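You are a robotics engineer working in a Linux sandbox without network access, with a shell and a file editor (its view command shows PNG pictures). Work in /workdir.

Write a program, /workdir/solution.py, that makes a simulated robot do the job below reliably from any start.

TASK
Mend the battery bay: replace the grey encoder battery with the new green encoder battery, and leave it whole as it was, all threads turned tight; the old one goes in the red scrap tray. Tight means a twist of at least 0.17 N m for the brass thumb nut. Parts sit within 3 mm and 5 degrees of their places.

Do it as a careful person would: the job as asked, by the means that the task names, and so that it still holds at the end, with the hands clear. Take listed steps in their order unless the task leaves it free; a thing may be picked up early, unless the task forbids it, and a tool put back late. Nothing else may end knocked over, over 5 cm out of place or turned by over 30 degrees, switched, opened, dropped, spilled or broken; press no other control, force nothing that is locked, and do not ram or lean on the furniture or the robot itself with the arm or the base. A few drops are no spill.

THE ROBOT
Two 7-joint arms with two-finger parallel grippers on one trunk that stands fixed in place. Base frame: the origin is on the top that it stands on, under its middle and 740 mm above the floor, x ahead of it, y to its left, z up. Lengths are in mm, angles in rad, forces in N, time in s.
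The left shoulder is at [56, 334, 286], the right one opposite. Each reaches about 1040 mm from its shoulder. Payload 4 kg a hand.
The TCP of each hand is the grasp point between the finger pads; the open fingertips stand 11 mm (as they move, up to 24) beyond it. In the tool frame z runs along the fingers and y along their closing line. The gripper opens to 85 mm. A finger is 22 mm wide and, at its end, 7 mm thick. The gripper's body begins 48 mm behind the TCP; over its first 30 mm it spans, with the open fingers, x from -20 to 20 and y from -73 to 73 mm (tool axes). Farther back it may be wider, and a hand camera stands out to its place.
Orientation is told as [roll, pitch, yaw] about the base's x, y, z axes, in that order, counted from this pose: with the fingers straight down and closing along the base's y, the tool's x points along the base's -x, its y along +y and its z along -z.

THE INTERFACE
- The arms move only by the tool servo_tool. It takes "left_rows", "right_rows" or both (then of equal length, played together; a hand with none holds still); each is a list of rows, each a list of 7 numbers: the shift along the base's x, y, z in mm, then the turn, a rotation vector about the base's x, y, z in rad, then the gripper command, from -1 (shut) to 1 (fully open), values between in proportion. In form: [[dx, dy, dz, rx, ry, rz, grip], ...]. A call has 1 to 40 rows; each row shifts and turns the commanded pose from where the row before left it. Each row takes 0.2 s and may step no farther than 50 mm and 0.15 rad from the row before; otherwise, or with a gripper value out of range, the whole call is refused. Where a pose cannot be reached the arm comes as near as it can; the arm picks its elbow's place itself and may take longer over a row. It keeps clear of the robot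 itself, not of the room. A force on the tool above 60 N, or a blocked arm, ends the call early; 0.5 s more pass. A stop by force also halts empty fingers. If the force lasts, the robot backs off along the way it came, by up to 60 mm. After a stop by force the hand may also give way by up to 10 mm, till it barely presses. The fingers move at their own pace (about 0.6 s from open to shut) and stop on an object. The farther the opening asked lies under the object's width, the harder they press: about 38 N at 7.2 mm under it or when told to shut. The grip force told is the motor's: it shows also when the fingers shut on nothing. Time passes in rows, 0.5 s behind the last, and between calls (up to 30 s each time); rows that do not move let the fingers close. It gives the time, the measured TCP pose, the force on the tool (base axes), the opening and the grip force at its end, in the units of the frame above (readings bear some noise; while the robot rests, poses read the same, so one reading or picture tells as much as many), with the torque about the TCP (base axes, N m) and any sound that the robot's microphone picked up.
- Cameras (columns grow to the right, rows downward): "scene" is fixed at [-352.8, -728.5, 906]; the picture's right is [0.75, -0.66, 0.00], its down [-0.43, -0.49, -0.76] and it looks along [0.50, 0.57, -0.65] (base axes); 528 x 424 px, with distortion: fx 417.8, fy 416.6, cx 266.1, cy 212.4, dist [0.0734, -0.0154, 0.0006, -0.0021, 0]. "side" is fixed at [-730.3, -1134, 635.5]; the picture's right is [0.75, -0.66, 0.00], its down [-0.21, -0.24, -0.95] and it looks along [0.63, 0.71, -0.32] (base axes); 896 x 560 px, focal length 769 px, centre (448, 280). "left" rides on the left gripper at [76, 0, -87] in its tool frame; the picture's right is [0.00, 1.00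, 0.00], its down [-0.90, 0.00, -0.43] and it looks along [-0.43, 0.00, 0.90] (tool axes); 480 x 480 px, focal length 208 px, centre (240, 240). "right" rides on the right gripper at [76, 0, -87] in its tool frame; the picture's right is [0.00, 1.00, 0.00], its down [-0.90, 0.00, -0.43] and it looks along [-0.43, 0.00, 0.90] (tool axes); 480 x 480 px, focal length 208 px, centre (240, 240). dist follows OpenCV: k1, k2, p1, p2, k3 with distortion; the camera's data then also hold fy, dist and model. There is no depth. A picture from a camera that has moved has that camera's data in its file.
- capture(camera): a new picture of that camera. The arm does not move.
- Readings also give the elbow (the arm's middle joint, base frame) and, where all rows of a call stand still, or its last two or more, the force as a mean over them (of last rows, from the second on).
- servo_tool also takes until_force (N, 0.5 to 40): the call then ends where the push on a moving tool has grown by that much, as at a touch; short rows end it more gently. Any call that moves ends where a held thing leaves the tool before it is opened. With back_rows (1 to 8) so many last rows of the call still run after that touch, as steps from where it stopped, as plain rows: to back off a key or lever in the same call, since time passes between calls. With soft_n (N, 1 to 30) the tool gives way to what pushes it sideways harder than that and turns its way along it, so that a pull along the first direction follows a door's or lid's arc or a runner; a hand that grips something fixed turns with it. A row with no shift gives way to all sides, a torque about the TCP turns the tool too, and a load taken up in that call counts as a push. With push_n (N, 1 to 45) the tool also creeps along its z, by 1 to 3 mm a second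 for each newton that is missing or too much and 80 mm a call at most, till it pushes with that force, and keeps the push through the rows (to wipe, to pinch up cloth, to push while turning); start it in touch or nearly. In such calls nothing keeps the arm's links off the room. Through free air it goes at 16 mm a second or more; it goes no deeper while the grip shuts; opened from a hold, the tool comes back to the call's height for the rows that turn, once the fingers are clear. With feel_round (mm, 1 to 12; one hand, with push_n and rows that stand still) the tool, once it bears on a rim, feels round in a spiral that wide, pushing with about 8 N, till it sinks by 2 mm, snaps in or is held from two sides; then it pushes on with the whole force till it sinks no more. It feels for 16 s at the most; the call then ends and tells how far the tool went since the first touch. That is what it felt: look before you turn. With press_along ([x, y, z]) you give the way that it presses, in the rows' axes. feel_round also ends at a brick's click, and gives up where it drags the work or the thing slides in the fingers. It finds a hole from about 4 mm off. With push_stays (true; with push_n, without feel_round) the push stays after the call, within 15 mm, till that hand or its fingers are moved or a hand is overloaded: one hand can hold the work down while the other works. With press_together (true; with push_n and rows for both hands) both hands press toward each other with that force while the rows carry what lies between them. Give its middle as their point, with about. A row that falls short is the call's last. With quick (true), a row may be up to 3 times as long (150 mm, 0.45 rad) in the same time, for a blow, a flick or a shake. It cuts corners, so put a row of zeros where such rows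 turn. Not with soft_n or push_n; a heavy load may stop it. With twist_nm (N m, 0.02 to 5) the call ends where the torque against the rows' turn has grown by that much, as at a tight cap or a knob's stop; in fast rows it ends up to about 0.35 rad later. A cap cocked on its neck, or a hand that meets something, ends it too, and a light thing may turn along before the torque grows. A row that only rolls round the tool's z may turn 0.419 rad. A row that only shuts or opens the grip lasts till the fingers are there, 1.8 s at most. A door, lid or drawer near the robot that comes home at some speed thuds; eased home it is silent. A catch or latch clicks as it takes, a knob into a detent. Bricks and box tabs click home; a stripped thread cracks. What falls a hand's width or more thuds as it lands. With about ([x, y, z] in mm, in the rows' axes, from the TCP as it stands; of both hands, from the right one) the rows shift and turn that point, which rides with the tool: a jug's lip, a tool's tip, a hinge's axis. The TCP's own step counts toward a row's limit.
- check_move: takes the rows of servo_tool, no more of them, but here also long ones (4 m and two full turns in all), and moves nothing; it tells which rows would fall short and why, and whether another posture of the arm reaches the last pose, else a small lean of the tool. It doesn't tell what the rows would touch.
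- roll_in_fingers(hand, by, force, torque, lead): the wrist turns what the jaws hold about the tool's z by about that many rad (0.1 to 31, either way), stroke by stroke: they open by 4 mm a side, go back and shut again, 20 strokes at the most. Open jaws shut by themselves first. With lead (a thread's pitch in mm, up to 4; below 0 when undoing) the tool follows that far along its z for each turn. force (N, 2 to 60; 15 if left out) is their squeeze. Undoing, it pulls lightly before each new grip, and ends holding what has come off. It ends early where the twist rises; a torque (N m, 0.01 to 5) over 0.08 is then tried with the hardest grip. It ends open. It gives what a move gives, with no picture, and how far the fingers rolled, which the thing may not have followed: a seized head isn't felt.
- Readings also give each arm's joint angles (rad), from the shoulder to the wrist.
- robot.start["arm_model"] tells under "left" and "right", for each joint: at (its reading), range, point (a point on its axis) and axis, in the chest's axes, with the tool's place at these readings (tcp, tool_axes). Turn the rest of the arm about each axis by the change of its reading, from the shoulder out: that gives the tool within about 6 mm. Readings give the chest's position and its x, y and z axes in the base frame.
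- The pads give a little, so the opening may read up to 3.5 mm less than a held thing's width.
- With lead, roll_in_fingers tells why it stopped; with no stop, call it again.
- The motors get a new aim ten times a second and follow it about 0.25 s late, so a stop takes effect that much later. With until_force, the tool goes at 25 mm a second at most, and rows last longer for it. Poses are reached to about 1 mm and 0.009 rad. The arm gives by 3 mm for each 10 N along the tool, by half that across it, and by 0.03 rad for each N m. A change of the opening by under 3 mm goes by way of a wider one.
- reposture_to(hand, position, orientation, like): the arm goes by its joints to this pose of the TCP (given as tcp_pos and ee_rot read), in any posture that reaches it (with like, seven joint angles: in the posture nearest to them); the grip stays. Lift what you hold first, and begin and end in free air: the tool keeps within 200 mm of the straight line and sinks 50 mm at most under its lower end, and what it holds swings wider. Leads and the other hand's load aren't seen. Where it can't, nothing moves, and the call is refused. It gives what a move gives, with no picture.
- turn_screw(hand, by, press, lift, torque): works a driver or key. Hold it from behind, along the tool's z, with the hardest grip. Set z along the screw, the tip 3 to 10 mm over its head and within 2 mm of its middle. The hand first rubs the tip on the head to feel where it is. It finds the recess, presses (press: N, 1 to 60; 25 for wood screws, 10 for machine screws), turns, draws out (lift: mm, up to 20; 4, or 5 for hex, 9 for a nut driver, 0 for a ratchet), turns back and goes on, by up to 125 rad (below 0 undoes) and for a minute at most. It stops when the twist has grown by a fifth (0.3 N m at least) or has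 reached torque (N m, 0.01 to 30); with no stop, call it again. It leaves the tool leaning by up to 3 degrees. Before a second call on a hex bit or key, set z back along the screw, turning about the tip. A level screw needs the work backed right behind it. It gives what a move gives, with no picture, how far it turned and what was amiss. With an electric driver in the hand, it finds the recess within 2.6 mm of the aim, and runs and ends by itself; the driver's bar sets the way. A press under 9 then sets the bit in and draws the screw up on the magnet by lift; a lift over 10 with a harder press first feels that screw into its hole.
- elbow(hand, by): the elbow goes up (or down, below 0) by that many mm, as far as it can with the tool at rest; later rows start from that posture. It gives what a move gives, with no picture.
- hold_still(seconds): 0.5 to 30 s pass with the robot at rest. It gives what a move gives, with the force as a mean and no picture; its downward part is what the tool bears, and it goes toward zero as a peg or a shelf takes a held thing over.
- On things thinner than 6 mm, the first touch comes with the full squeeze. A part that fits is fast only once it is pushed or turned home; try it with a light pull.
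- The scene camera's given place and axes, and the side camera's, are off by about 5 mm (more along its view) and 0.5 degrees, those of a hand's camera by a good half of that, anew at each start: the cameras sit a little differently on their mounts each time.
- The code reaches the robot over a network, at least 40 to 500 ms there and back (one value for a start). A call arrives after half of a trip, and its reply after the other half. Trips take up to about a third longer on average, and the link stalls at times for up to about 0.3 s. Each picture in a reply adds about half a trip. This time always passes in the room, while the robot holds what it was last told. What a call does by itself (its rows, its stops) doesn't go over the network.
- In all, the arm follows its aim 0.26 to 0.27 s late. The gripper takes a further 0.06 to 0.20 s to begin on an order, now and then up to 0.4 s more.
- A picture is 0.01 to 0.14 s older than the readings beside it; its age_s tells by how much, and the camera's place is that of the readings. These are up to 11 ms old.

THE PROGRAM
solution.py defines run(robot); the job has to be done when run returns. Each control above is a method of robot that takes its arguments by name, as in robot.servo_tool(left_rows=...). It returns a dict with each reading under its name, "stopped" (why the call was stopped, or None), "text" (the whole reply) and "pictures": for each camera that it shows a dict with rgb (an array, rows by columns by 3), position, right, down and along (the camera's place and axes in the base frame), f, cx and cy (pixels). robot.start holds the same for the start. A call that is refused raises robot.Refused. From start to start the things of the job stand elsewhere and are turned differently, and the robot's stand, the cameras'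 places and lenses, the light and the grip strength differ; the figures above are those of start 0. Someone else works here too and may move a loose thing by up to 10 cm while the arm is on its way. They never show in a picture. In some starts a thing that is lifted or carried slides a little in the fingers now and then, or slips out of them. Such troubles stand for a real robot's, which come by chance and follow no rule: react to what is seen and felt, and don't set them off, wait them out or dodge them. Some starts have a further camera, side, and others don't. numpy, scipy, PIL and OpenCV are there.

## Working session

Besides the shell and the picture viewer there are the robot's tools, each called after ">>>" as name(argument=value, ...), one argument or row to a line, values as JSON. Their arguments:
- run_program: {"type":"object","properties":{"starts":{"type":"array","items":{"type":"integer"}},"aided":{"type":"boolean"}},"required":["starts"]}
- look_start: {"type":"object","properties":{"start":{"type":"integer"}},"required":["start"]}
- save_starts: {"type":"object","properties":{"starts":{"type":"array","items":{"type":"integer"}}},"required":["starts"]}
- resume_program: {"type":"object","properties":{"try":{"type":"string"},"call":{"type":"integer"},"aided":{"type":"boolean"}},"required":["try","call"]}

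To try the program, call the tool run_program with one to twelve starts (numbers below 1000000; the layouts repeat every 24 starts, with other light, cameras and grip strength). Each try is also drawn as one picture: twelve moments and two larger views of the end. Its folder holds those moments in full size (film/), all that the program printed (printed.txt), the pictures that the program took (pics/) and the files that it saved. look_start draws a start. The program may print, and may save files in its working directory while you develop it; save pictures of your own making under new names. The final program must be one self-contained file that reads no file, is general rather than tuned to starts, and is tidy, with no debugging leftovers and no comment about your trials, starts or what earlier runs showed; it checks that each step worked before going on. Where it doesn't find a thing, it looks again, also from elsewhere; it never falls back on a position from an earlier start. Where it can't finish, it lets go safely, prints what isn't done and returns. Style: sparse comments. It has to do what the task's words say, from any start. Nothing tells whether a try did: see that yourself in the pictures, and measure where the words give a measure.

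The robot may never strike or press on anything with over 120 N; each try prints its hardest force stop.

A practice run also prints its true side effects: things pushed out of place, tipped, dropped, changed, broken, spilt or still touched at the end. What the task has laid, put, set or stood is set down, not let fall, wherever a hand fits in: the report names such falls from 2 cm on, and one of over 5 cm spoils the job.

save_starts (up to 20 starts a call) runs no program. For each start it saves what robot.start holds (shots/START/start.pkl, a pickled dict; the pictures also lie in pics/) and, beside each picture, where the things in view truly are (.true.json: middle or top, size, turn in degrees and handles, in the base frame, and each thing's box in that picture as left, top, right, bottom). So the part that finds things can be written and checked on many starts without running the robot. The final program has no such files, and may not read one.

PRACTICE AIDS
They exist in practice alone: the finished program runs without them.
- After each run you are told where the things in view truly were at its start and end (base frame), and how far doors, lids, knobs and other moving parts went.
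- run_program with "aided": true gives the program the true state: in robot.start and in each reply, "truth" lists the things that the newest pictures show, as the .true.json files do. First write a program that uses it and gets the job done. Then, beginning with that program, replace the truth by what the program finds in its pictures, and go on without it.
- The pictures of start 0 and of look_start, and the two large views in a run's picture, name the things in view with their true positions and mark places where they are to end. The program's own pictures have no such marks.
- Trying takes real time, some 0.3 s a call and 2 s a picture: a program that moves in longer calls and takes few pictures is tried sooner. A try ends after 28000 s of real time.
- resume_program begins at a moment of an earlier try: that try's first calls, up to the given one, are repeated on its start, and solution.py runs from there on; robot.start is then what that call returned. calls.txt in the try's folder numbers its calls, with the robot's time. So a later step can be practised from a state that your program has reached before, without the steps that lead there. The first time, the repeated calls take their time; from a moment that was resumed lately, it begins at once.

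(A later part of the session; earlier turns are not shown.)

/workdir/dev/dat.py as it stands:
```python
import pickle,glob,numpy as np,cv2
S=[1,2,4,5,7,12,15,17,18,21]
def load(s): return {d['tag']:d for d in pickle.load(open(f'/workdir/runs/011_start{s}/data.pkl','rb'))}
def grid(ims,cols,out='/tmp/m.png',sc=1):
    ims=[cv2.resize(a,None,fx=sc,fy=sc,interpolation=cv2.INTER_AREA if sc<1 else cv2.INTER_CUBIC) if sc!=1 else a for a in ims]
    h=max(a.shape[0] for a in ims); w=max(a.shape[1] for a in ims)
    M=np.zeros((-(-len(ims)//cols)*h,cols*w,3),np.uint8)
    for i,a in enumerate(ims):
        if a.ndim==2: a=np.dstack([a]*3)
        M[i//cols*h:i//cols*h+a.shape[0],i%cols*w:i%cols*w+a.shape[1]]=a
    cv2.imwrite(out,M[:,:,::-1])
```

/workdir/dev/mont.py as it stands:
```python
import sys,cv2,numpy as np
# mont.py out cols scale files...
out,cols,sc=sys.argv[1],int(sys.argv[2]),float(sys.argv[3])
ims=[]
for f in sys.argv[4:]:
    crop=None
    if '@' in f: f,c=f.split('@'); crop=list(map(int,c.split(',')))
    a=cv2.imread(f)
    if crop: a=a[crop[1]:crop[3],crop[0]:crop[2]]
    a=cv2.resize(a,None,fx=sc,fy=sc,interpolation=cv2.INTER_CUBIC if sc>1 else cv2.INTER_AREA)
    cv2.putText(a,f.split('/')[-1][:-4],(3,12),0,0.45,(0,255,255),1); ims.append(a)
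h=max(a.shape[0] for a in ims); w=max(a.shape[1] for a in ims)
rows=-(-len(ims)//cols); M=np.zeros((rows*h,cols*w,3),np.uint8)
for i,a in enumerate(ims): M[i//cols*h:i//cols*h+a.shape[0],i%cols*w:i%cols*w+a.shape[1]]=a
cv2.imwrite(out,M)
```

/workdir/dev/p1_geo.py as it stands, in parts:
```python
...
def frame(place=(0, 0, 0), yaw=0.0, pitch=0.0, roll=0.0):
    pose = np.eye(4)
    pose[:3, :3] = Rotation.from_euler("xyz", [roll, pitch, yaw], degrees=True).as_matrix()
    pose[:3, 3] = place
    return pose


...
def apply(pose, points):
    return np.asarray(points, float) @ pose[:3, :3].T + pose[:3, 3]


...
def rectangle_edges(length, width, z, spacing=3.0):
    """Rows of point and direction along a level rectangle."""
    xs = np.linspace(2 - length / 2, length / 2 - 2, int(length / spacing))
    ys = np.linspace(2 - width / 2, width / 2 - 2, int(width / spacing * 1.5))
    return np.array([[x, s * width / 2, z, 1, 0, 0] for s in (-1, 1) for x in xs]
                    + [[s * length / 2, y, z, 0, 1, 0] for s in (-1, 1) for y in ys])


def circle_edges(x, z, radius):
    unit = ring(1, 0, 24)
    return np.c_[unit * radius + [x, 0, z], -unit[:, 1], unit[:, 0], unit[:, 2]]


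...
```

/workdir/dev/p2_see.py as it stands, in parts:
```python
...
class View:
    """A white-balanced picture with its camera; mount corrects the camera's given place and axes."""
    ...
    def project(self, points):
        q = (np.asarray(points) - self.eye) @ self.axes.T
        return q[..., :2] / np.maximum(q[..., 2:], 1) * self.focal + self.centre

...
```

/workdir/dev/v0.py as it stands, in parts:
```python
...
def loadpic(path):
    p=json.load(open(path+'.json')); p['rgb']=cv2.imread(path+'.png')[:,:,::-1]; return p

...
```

View /workdir/start0/pics/000_scene.png

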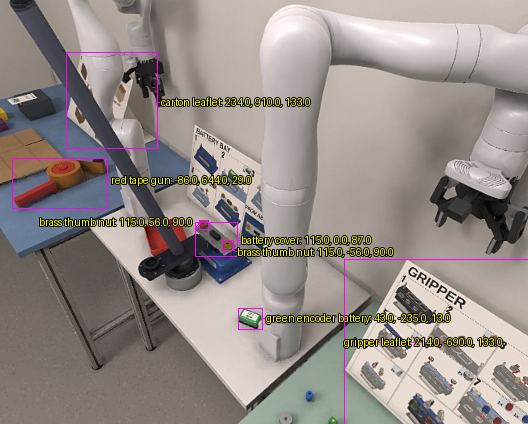

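```bash
cd /workdir; python3 - <<'E'
import json,glob
for s in range(24):
    T={}
    for f in glob.glob(f'shots/{s}/pics/*.true.json'):
        d=json.load(open(f))
        if isinstance(d,dict): d=d.get('things',d)
        for t in d: T[t['name']]=t
    def c(n):
        k=[x for x in T if n in x]
        return (T[k[0]].get('centre'),T[k[0]].get('yaw')) if k else None
    print(s,'bay',c('battery bay'),'green',c('green enc'),'tray',c('scrap tray'),'leaf',c('battery leaflet'))
print(list(T))
E
```

```text
0 bay None green ([43.0, -235.0, 13.0], -67.0) tray None leaf None
1 bay None green ([7.0, -244.0, 13.0], -95.0) tray (None, -103.0) leaf None
2 bay None green ([51.0, -114.0, 13.0], 137.0) tray (None, -85.0) leaf None
3 bay None green ([78.0, -121.0, 13.0], -112.0) tray (None, -103.0) leaf None
4 bay None green ([88.0, -133.0, 13.0], 97.0) tray (None, -75.0) leaf None
5 bay None green ([52.0, -230.0, 13.0], 96.0) tray (None, -74.0) leaf ([311.0, -79.0, 128.0], -91.0)
6 bay None green ([155.0, -125.0, 13.0], 76.0) tray (None, -118.0) leaf None
7 bay None green ([43.0, -249.0, 13.0], 6.0) tray (None, -129.0) leaf None
8 bay None green ([77.0, -146.0, 13.0], 113.0) tray (None, -66.0) leaf None
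9 bay None green ([-1.0, -202.0, 13.0], -115.0) tray (None, -65.0) leaf None
10 bay None green ([129.0, -183.0, 13.0], 0.0) tray (None, -91.0) leaf None
11 bay None green ([42.0, -136.0, 13.0], -105.0) tray (None, -61.0) leaf None
12 bay None green ([168.0, -117.0, 13.0], 9.0) tray (None, -117.0) leaf None
13 bay None green ([175.0, -216.0, 13.0], -165.0) tray (None, -70.0) leaf None
14 bay None green ([3.0, -142.0, 13.0], 12.0) tray (None, -78.0) leaf None
15 bay None green ([80.0, -93.0, 13.0], -160.0) tray (None, -78.0) leaf ([304.0, 42.0, 128.0], -97.0)
16 bay None green ([71.0, -117.0, 13.0], 79.0) tray (None, -115.0) leaf None
17 bay None green ([122.0, -191.0, 13.0], -116.0) tray (None, -108.0) leaf None
18 bay None green ([109.0, -195.0, 13.0], 143.0) tray (None, -101.0) leaf ([315.0, -90.0, 128.0], -93.0)
19 bay None green ([112.0, -187.0, 13.0], -163.0) tray (None, -85.0) leaf None
20 bay None green ([62.0, -137.0, 13.0], -7.0) tray (None, -59.0) leaf None
21 bay None green ([189.0, -48.0, 13.0], -89.0) tray (None, -114.0) leaf None
22 bay None green ([47.0, -142.0, 13.0], -120.0) tray (None, -64.0) leaf None
23 bay None green ([83.0, -149.0, 13.0], -110.0) tray (None, -84.0) leaf None
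['battery cover', 'green encoder battery', 'brass thumb nut', 'grey encoder battery', 'red scrap tray', 'gripper leaflet', 'carton leaflet', 'red tape gun']
```

```bash
cd /workdir; ls runs/008_start0/pics | grep png | tr '\n' ' '; cd runs/008_start0/pics; python3 ../../../dev/mont.py /tmp/m.png 3 0.9 223_left.png 231_left.png 236_left.png 239_left.png 246_left.png 258_left.png; cd /workdir/dev; python3 - <<'E'
from dat import *
for s in S:
    D=load(s); T={t['name']:t for d in D.values() for t in d['truth']}
    print(s,T['battery cover']['centre'][:2],T['green encoder battery']['centre'][:2],T['green encoder battery']['yaw'],T['battery leaflet']['centre'][:2],T['battery leaflet']['yaw'],{k:v for k,v in T['red scrap tray'].items() if k not in('name','box')})
E
```

```text
131_left.png 137_left.png 140_left.png 143_left.png 146_left.png 159_left.png 161_left.png 201_left.png 205_left.png 208_left.png 211_left.png 213_left.png 216_left.png 218_left.png 220_left.png 223_left.png 225_side.png 228_left.png 231_left.png 234_left.png 236_left.png 239_left.png 241_side.png 243_left.png 244_side.png 246_left.png 247_side.png 248_scene.png 252_left.png 254_left.png 256_left.png 258_left.png 1 [115.0, 0.0] [7.0, -244.0] -95.0 [271.0, 107.0] -90.0 {'top': [47.0, 183.0, 4.0], 'size': [108.0, 98.0], 'yaw': -103.0}
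2 [115.0, 0.0] [51.0, -114.0] 137.0 [254.0, -89.0] -89.0 {'top': [102.0, 207.0, 4.0], 'size': [108.0, 98.0], 'yaw': -85.0}
4 [115.0, 0.0] [88.0, -133.0] 97.0 [270.0, -43.0] -88.0 {'top': [37.0, 196.0, 4.0], 'size': [108.0, 98.0], 'yaw': -75.0}
5 [165.0, 0.0] [52.0, -230.0] 96.0 [311.0, -79.0] -91.0 {'top': [153.0, 198.0, 4.0], 'size': [108.0, 98.0], 'yaw': -74.0}
7 [115.0, 0.0] [43.0, -249.0] 6.0 [264.0, 88.0] -95.0 {'top': [59.0, 185.0, 4.0], 'size': [108.0, 98.0], 'yaw': -129.0}
12 [115.0, 0.0] [168.0, -117.0] 9.0 [279.0, -17.0] -88.0 {'top': [84.0, 177.0, 4.0], 'size': [108.0, 98.0], 'yaw': -117.0}
15 [165.0, 0.0] [80.0, -93.0] -160.0 [304.0, 42.0] -97.0 {'top': [61.0, 199.0, 4.0], 'size': [108.0, 98.0], 'yaw': -78.0}
17 [115.0, 0.0] [122.0, -191.0] -116.0 [237.0, -72.0] -90.0 {'top': [28.0, 183.0, 4.0], 'size': [108.0, 98.0], 'yaw': -108.0}
18 [165.0, 0.0] [109.0, -195.0] 143.0 [315.0, -90.0] -93.0 {'top': [113.0, 171.0, 4.0], 'size': [108.0, 98.0], 'yaw': -101.0}
21 [115.0, 0.0] [189.0, -48.0] -89.0 [278.0, -10.0] -91.0 {'top': [60.0, 178.0, 4.0], 'size': [108.0, 98.0], 'yaw': -114.0}
```

View /tmp/m.png

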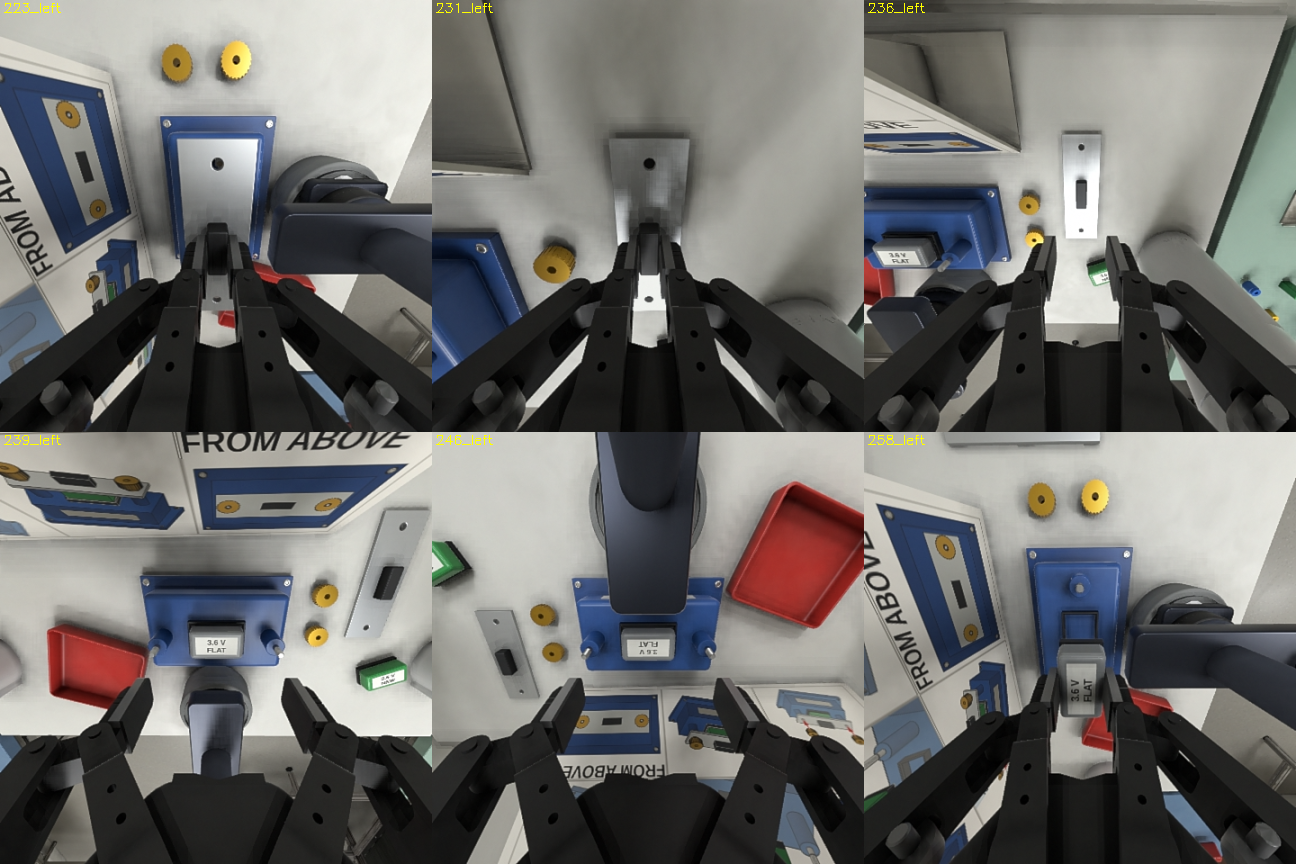

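```bash
cd /workdir; cut -c1-260 runs/010_start0/printed.txt | head -60; tail -3 runs/010_start0/printed.txt | cut -c1-1500
```

```text
noise [-0.03, 0.0, 0.0, -0.04, 0.03, -0.03]
 t 689.1 p [115.7, 55.8, 127.7] yaw -180.0 q3 0.182 F [0.6, 0.0, -1.1] T [0.01, 0.0, 0.0] w 24.8 21.9  
nut off [2, 0] t 692.7 p [116.9, 55.9, 121.4] yaw 179.9 q3 0.176 F [0.5, 0.1, 1.0] T [-0.01, 0.0, 0.01] w 24.8 21.2 stopped in row 5 (left hand): the force on the tool changed by as much 
feel t 697.9 p [114.3, 56.2, 115.7] yaw 179.9 q3 0.169 F [0.2, -0.4, -0.1] T [0.01, 0.01, 0.0] w 24.8 21.9 stopped in row 3 (left hand): it sank and bears again, or is held from ['the left tool went since the first touch: [-2.6, 0.3, -5.9]']
    TRUE [([115.0, 56.0, 96.0], 95.0, 0), ([151.0, -128.0, 8.0], -68.0, 0)]
nut off [0, -2.5] t 703.7 p [115.6, 53.6, 122.0] yaw 179.9 q3 0.166 F [-0.3, 0.8, 0.5] T [-0.01, -0.01, 0.02] w 24.8 21.6 stopped in row 6 (left hand): the force on the tool changed by as much 
feel t 709.3 p [114.6, 56.1, 116.0] yaw 179.9 q3 0.161 F [0.5, -0.9, -0.2] T [0.02, -0.03, -0.01] w 24.8 22.4 stopped in row 3 (left hand): it sank and bears again, or is held from ['the left tool went since the first touch: [-1.0, 2.4, -6.1]']
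    TRUE [([115.0, 56.0, 96.0], 96.0, 0), ([151.0, -128.0, 8.0], -68.0, 0)]
nut off [1.2, 1.2] t 714.9 p [116.4, 57.1, 122.1] yaw 180.0 q3 0.166 F [0.3, 0.4, 0.1] T [0.05, 0.01, 0.01] w 24.8 21.6 stopped in row 6 (left hand): the force on the tool changed by as much 
feel t 719.9 p [114.2, 56.2, 116.3] yaw 180.0 q3 0.159 F [0.0, -1.3, 0.7] T [-0.02, 0.0, 0.01] w 24.8 21.5 stopped in row 3 (left hand): it sank and bears again, or is held from ['the left tool went since the first touch: [-2.3, -1.1, -5.9]']
    TRUE [([115.0, 56.0, 96.0], 98.0, 0), ([151.0, -128.0, 8.0], -68.0, 0)]
turned 0.50 t 725.6 p [114.0, 56.0, 115.5] yaw -0.1 q3 -0.702 F [0.4, -0.1, 3.0] T [0.0, 0.0, 0.03] w 23.2 17.2  
    TRUE [([115.0, 56.0, 96.0], -68.0, 0), ([151.0, -128.0, 8.0], -68.0, 0)]
turned 1.00 t 737.6 p [114.8, 56.0, 113.8] yaw -0.3 q3 -0.773 F [-1.5, 0.0, 6.2] T [0.08, 0.01, -0.02] w 23.0 18.9  
    TRUE [([115.0, 56.0, 95.0], 112.0, 0), ([151.0, -128.0, 8.0], -68.0, 0)]
turned 1.50 t 750.1 p [115.5, 56.0, 113.0] yaw -0.2 q3 -0.827 F [1.6, 3.2, 4.3] T [0.06, 0.03, 0.03] w 23.1 17.9  
    TRUE [([115.0, 56.0, 95.0], -68.0, 0), ([151.0, -128.0, 8.0], -68.0, 0)]
turned 2.00 t 762.2 p [114.8, 56.0, 113.1] yaw -0.3 q3 -0.812 F [0.5, -0.5, -3.4] T [-0.01, -0.01, -0.03] w 23.1 18.1  
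turned 2.50 t 773.5 p [114.8, 56.0, 112.5] yaw 0.0 q3 -0.822 F [2.1, 2.4, -0.1] T [0.04, -0.03, 0.06] w 23.6 18.6  
turned 3.00 t 784.2 p [114.5, 55.9, 112.3] yaw -0.3 q3 -0.82 F [-2.0, -1.7, 0.2] T [0.02, -0.03, 0.01] w 23.3 18.1  
turned 3.50 t 794.5 p [114.6, 56.1, 110.8] yaw -0.9 q3 -0.829 F [-4.1, -0.5, -0.9] T [0.03, 0.0, 0.04] w 23.2 18.3  
turned 4.00 t 805.5 p [114.2, 56.1, 111.2] yaw -0.4 q3 -0.827 F [-4.1, 0.1, -0.7] T [-0.18, 0.08, 0.02] w 23.1 18.9  
turned 4.50 t 816.5 p [114.9, 56.1, 110.3] yaw -0.3 q3 -0.829 F [1.4, -2.1, 0.5] T [-0.01, 0.0, 0.04] w 23.5 18.3  
turned 5.00 t 826.9 p [115.7, 55.9, 110.5] yaw 0.0 q3 -0.82 F [2.0, -0.9, 0.1] T [0.05, 0.01, -0.01] w 23.2 17.9  
turned 5.50 t 837.6 p [115.6, 55.9, 109.6] yaw -0.3 q3 -0.817 F [1.5, 2.9, 0.2] T [-0.04, 0.04, 0.07] w 23.0 18.4  
turned 6.00 t 848.5 p [115.8, 56.0, 109.3] yaw -0.3 q3 -0.819 F [1.0, 2.4, 0.5] T [-0.04, -0.01, 0.04] w 23.3 18.0  
turned 6.50 t 856.8 p [115.2, 56.0, 108.6] yaw 157.3 q3 -0.096 F [-0.9, 0.9, 0.7] T [-0.01, -0.01, -0.1] w 23.5 18.2 stopped in row 3 (left hand): the torque grew by the amount asked; the 
stopped in row 3 (left hand): the torque grew by the amount asked; the commanded pose is now the measured one
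    TRUE [([115.0, 56.0, 90.0], 90.0, 0), ([151.0, -128.0, 8.0], -68.0, 0)]
 t 858.7 p [115.3, 56.0, 108.6] yaw 157.5 q3 -0.094 F [0.5, -0.7, 0.4] T [0.01, 0.01, 0.0] w 34.3 0.1  
 t 860.0 p [115.0, 55.9, 108.3] yaw 180.0 q3 0.005 F [-0.2, -0.4, -0.3] T [0.01, 0.02, 0.02] w 34.3 0.0  
 t 861.2 p [115.1, 56.1, 108.3] yaw -179.9 q3 0.005 F [0.0, 0.1, 0.2] T [0.09, 0.05, 0.06] w 24.8 37.7  
0 178.4 0.08 24.8  | 1 176.8 0.15 24.8  | 2 175.0 0.09 24.8  | 3 173.5 0.11 24.8  | 4 171.7 0.14 24.8  | 5 170.1 0.27 24.8  | 6 168.1 0.12 24.8  | 7 166.9 0.2 24.8  | 8 164.7 0.14 24.8  | 9 163.2 0.19 24.8  | 10 161.2 0.11 24.8  | 11 159.6 0.15 24.8  | 12 158.
 t 927.7 p [114.9, 55.9, 105.3] yaw 42.5 q3 -0.628 F [0.0, -1.1, 0.6] T [0.02, -0.02, 0.0] w 33.5 0.0  
    TRUE [([115.0, 56.0, 90.0], 59.0, 0), ([151.0, -128.0, 8.0], -68.0, 0)]
0 178.4 0.08 24.8  | 1 176.8 0.15 24.8  | 2 175.0 0.09 24.8  | 3 173.5 0.11 24.8  | 4 171.7 0.14 24.8  | 5 170.1 0.27 24.8  | 6 168.1 0.12 24.8  | 7 166.9 0.2 24.8  | 8 164.7 0.14 24.8  | 9 163.2 0.19 24.8  | 10 161.2 0.11 24.8  | 11 159.6 0.15 24.8  | 12 158.0 0.1 24.1  | 13 155.9 0.02 24.1  | 14 154.4 0.07 23.9  | 15 152.7 -0.01 23.9  | 16 150.9 -0.01 23.8  | 17 149.0 -0.03 23.8  | 18 147.3 0.1 23.2  | 19 146.0 0.07 23.2  | 20 140.9 0.2 23.2  | 21 135.8 0.22 23.2  | 22 130.9 0.35 23.2  | 23 125.9 0.63 23.4  | 24 120.6 0.47 24.1  | 25 115.3 0.23 24.6  | 26 109.9 0.21 24.7  | 27 104.8 0.18 24.7  | 28 99.5 0.19 24.7  | 29 94.3 -0.06 24.4  | 30 88.6 -0.04 23.8  | 31 84.0 -0.06 23.3  | 32 79.5 0.54 23.6  | 33 74.0 0.42 24.0  | 34 69.0 0.3 24.5  | 35 63.5 0.29 24.6  | 36 58.1 0.2 24.6  | 37 53.0 0.16 24.6  | 38 47.7 0.04 24.3  | 39 42.6 -0.01 24.4  |     TRUE [([115.0, 56.0, 90.0], 59.0, 0), ([151.0, -128.0, 8.0], -68.0, 0)]
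 t 927.7 p [114.9, 55.9, 105.3] yaw 42.5 q3 -0.628 F [0.0, -1.1, 0.6] T [0.02, -0.02, 0.0] w 33.5 0.0  
    TRUE [([115.0, 56.0, 90.0], 59.0, 0), ([151.0, -128.0, 8.0], -68.0, 0)]
```

```bash
cd /workdir; grep -n "cover off\|feel\|push_n\|^cover\|^off" runs/009_start0/printed.txt | cut -c1-330; nproc
```

```text
19:off [0, 0] t 441.5 p [115.2, 0.5, 85.5] yaw 89.6 q3 -0.003 F [-0.9, -0.2, 1.5] T [-0.03, -0.02, 0.0] w 30.0 37.5 stopped in row 10 (left hand): the force on the tool changed by as muc 
27:off [1.2, 0] t 457.3 p [116.9, 0.6, 90.5] yaw 89.7 q3 -0.012 F [-3.0, 1.0, 0.5] T [0.05, 0.06, 0.05] w 30.0 38.4 stopped in row 5 (left hand): the force on the tool changed by as much 
30:off [0, 1.2] t 473.6 p [114.9, 0.8, 88.9] yaw 90.3 q3 -0.019 F [0.8, -1.3, -1.5] T [-0.02, 0.02, -0.03] w 30.0 38.4 stopped in row 7 (left hand): the force on the tool changed by as much 
34:off [2.2, 0] t 489.4 p [118.0, 0.0, 91.4] yaw 90.0 q3 -0.021 F [-0.7, 0.5, 1.2] T [-0.01, -0.05, 0.0] w 30.0 37.9 stopped in row 5 (left hand): the force on the tool changed by as much 
37:off [0, -2.2] t 504.8 p [115.8, -2.0, 90.9] yaw 90.0 q3 -0.026 F [-0.2, 0.9, 0.6] T [-0.03, 0.01, 0.02] w 30.0 37.5 stopped in row 5 (left hand): the force on the tool changed by as much 
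40:push_n t 524.4 p [114.8, 0.2, 84.1] yaw 90.1 q3 -0.035 F [0.8, 3.5, 24.3] T [0.24, 0.05, 0.01] w 30.0 37.8  
51:cover off [0, 0] t 553.2 p [115.1, -0.3, 107.9] yaw 90.2 q3 -0.07 F [0.2, 0.3, -0.1] T [-0.07, 0.03, 0.0] w 14.0 37.5 stopped in row 16 (left hand): the force on the tool changed by as muc 
52:cover off [1.2, 0] t 561.8 p [115.9, 0.2, 113.0] yaw 89.8 q3 -0.087 F [-0.7, -1.0, 0.5] T [0.04, 0.01, 0.05] w 14.0 37.2 stopped in row 12 (left hand): the force on the tool changed by as muc 
53:cover off [0, 1.2] t 569.0 p [114.5, 0.5, 120.1] yaw 89.7 q3 -0.087 F [0.6, -1.5, -0.3] T [-0.07, 0.01, -0.01] w 14.0 37.9 stopped in row 7 (left hand): the force on the tool changed by as much 
54:cover off [0, -1.2] t 576.9 p [114.9, -0.9, 112.7] yaw 89.7 q3 -0.089 F [-0.3, 0.0, -1.0] T [0.04, -0.03, -0.02] w 14.0 37.9 stopped in row 11 (left hand): the force on the tool changed by as muc 
55:cover off [2.2, 0] t 583.7 p [117.4, -1.1, 125.2] yaw 90.3 q3 -0.094 F [-0.4, 0.2, 0.4] T [-0.05, 0.0, 0.04] w 14.0 37.8 stopped in row 4 (left hand): the force on the tool changed by as much 
56:cover off [0, -2.2] t 590.0 p [115.2, -1.7, 125.0] yaw 89.7 q3 -0.103 F [-0.2, -0.3, 0.5] T [0.04, 0.01, 0.04] w 14.0 37.9 stopped in row 4 (left hand): the force on the tool changed by as much 
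57:cover off [0, 3.2] t 596.2 p [115.6, 2.8, 125.9] yaw 89.8 q3 -0.106 F [0.4, 0.5, 0.3] T [0.03, -0.02, 0.02] w 14.0 37.6 stopped in row 5 (left hand): the force on the tool changed by as much 
58:feel t 601.0 p [114.1, 0.6, 113.0] yaw 89.8 q3 -0.101 F [-0.8, -0.3, 0.6] T [0.01, -0.01, -0.01] w 14.0 37.5 stopped in row 3 (left hand): it sank and bears again, or is held from ['the left tool went since the first touch: [-1.3, -1.3, -12.1]']
60:cover t 610.8 p [115.0, 0.4, 108.0] yaw 90.3 q3 -0.11 F [-0.3, -0.5, -0.6] T [0.0, -0.03, -0.06] w 14.0 37.7 stopped in row 16 (left hand): the force on the tool changed by as muc 
2
```

```bash
cd /workdir/dev; cat v0.py | head -20; python3 - <<'E'
import pickle,cv2
st=pickle.load(open('/workdir/shots/5/start.pkl','rb')); print(list(st)); print(st.get('chest position'), st['arm_model']['left']['point'][0])
from v0 import loadpic
exec(open('p1_geo.py').read()+open('p2_see.py').read())
ims=[]
for n in (239,243,246):
    p=loadpic(f'/workdir/runs/008_start0/pics/{n}_left.png'); v=View(p,np.zeros(6))
    im=cv2.resize(p['rgb'][:,:,::-1].copy(),None,fx=2,fy=2,interpolation=cv2.INTER_CUBIC)
    bay=frame((115,0,0),-90)
    for e,c in ((rectangle_edges(176,116,5),(0,255,0)),(rectangle_edges(140,70,50),(0,0,255)),(rectangle_edges(58,36,57),(0,255,255)),(circle_edges(56,77,7),(255,0,255))):
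        for q in v.project(apply(bay,e[:,:3])): cv2.circle(im,tuple(np.int32(q*2+.5)),1,c,-1)
    ims.append(im[220:660,260:700])
cv2.imwrite('/tmp/m.png',np.hstack(ims))
E
```

```text
import numpy as np, cv2, json
from scipy.spatial.transform import Rotation as Rot
from scipy.optimize import least_squares
HUES={'brass':(46,22,0.2),'green':(130,36,0.13),'red':(2,16,0.3),'blue':(222,22,0.25)}
class View:
    def __init__(s,pic,mount=np.zeros(6)):
        s.f,s.c=pic['f'],np.array([pic['cx'],pic['cy']])
        s.C0=np.array(pic['position'],float); s.R0=np.array([pic['right'],pic['down'],pic['along']],float)
        rgb=pic['rgb'].astype(np.float32)
        px=rgb[::4,::4].reshape(-1,3); v=px.min(1); lo,hi=np.percentile(v,[70,94])
        w=np.median(px[(v>=lo)&(v<=hi)],0); s.img=np.minimum(rgb/w,250/w.max())
        s.mount(mount)
    def mount(s,m):
        s.C=s.C0+m[:3]@s.R0; s.R=Rot.from_rotvec(m[3:]).as_matrix()@s.R0
    def project(s,P):
        q=(np.asarray(P)-s.C)@s.R.T
        return q[...,:2]/np.maximum(q[...,2:],1)*s.f+s.c
    def ground(s,px,z):
        px=np.asarray(px,float); d=np.concatenate([(px-s.c)/s.f,np.ones(px.shape[:-1]+(1,))],-1)@s.R
        return s.C+d*((z-s.C[2])/d[...,2:])
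['stopped', 'text', 'time', 'left_tcp_pos', 'left_ee_rot', 'left_ft_force', 'left_torque', 'left_grip_width', 'left_gripper_force', 'left_joint angles', 'left_elbow', 'right_tcp_pos', 'right_ee_rot', 'right_ft_force', 'right_torque', 'right_grip_width', 'right_gripper_force', 'right_joint angles', 'right_elbow', 'chest position', 'chest axes', 'pictures', 'arm_model']
[0.0, 0.2, 285.9] [60.0, 330.0, -128.3]Traceback (most recent call last):
  File "<stdin>", line 7, in <module>
  File "/workdir/dev/v0.py", line 30, in loadpic
    p=json.load(open(path+'.json')); p['rgb']=cv2.imread(path+'.png')[:,:,::-1]; return p
                ~~~~^^^^^^^^^^^^^^
FileNotFoundError: [Errno 2] No such file or directory: '/workdir/runs/008_start0/pics/239_left.png.json'
```

View /tmp/m.png

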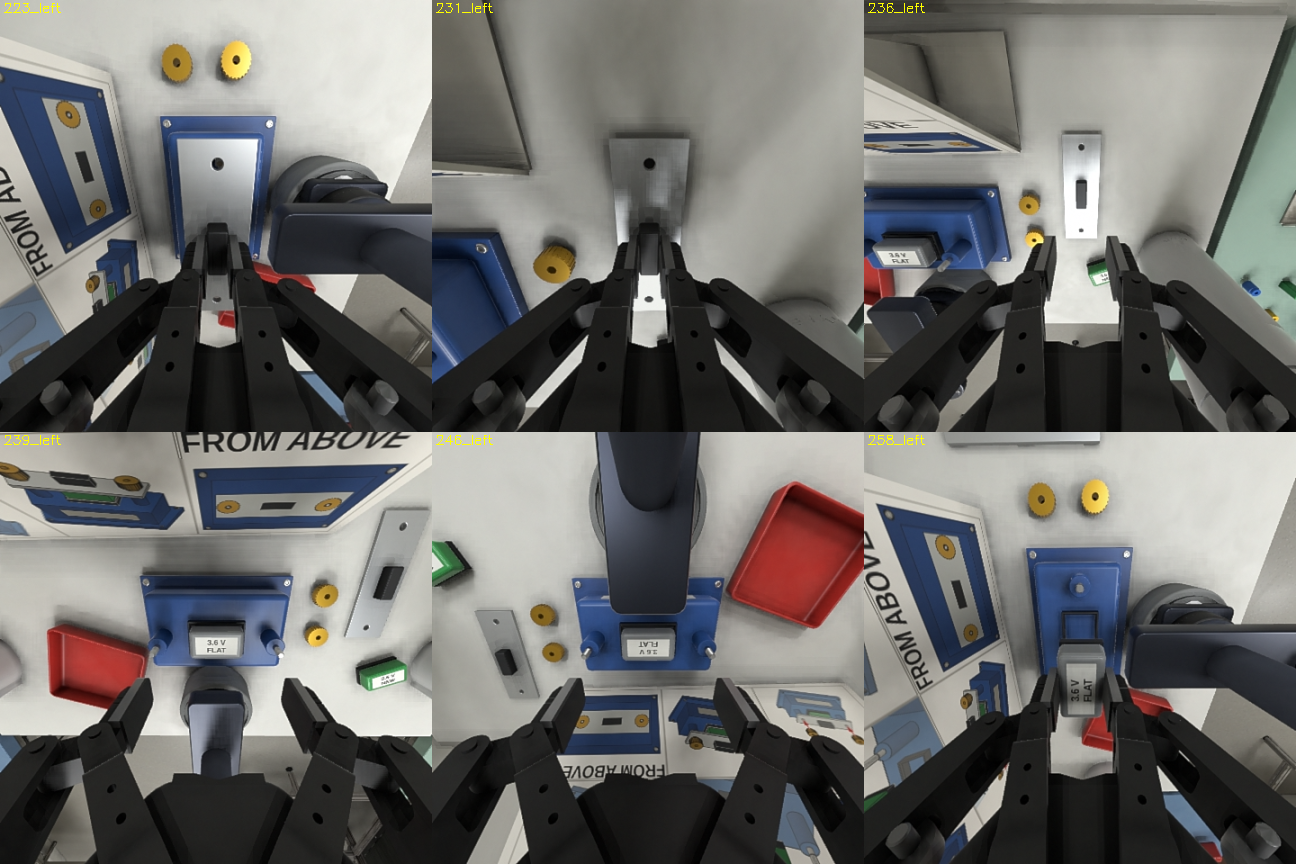

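```bash
cd /workdir/dev; python3 - <<'E'
import pickle,cv2
from v0 import loadpic
exec(open('p1_geo.py').read()+open('p2_see.py').read())
ims=[]
for n in (239,243,246):
    p=loadpic(f'/workdir/runs/008_start0/pics/{n}_left'); v=View(p,np.zeros(6))
    im=cv2.resize(p['rgb'][:,:,::-1].copy(),None,fx=2,fy=2,interpolation=cv2.INTER_CUBIC)
    bay=frame((115,0,0),-90)
    for e,c in ((rectangle_edges(176,116,5),(0,255,0)),(rectangle_edges(140,70,50),(0,0,255)),(rectangle_edges(58,36,57),(0,255,255)),(circle_edges(56,77,7),(255,0,255))):
        for q in v.project(apply(bay,e[:,:3])): cv2.circle(im,tuple(np.int32(q*2+.5)),1,c,-1)
    ims.append(im[220:660,260:700])
cv2.imwrite('/tmp/m.png',np.hstack(ims))
E
```

```text
(no output)
```

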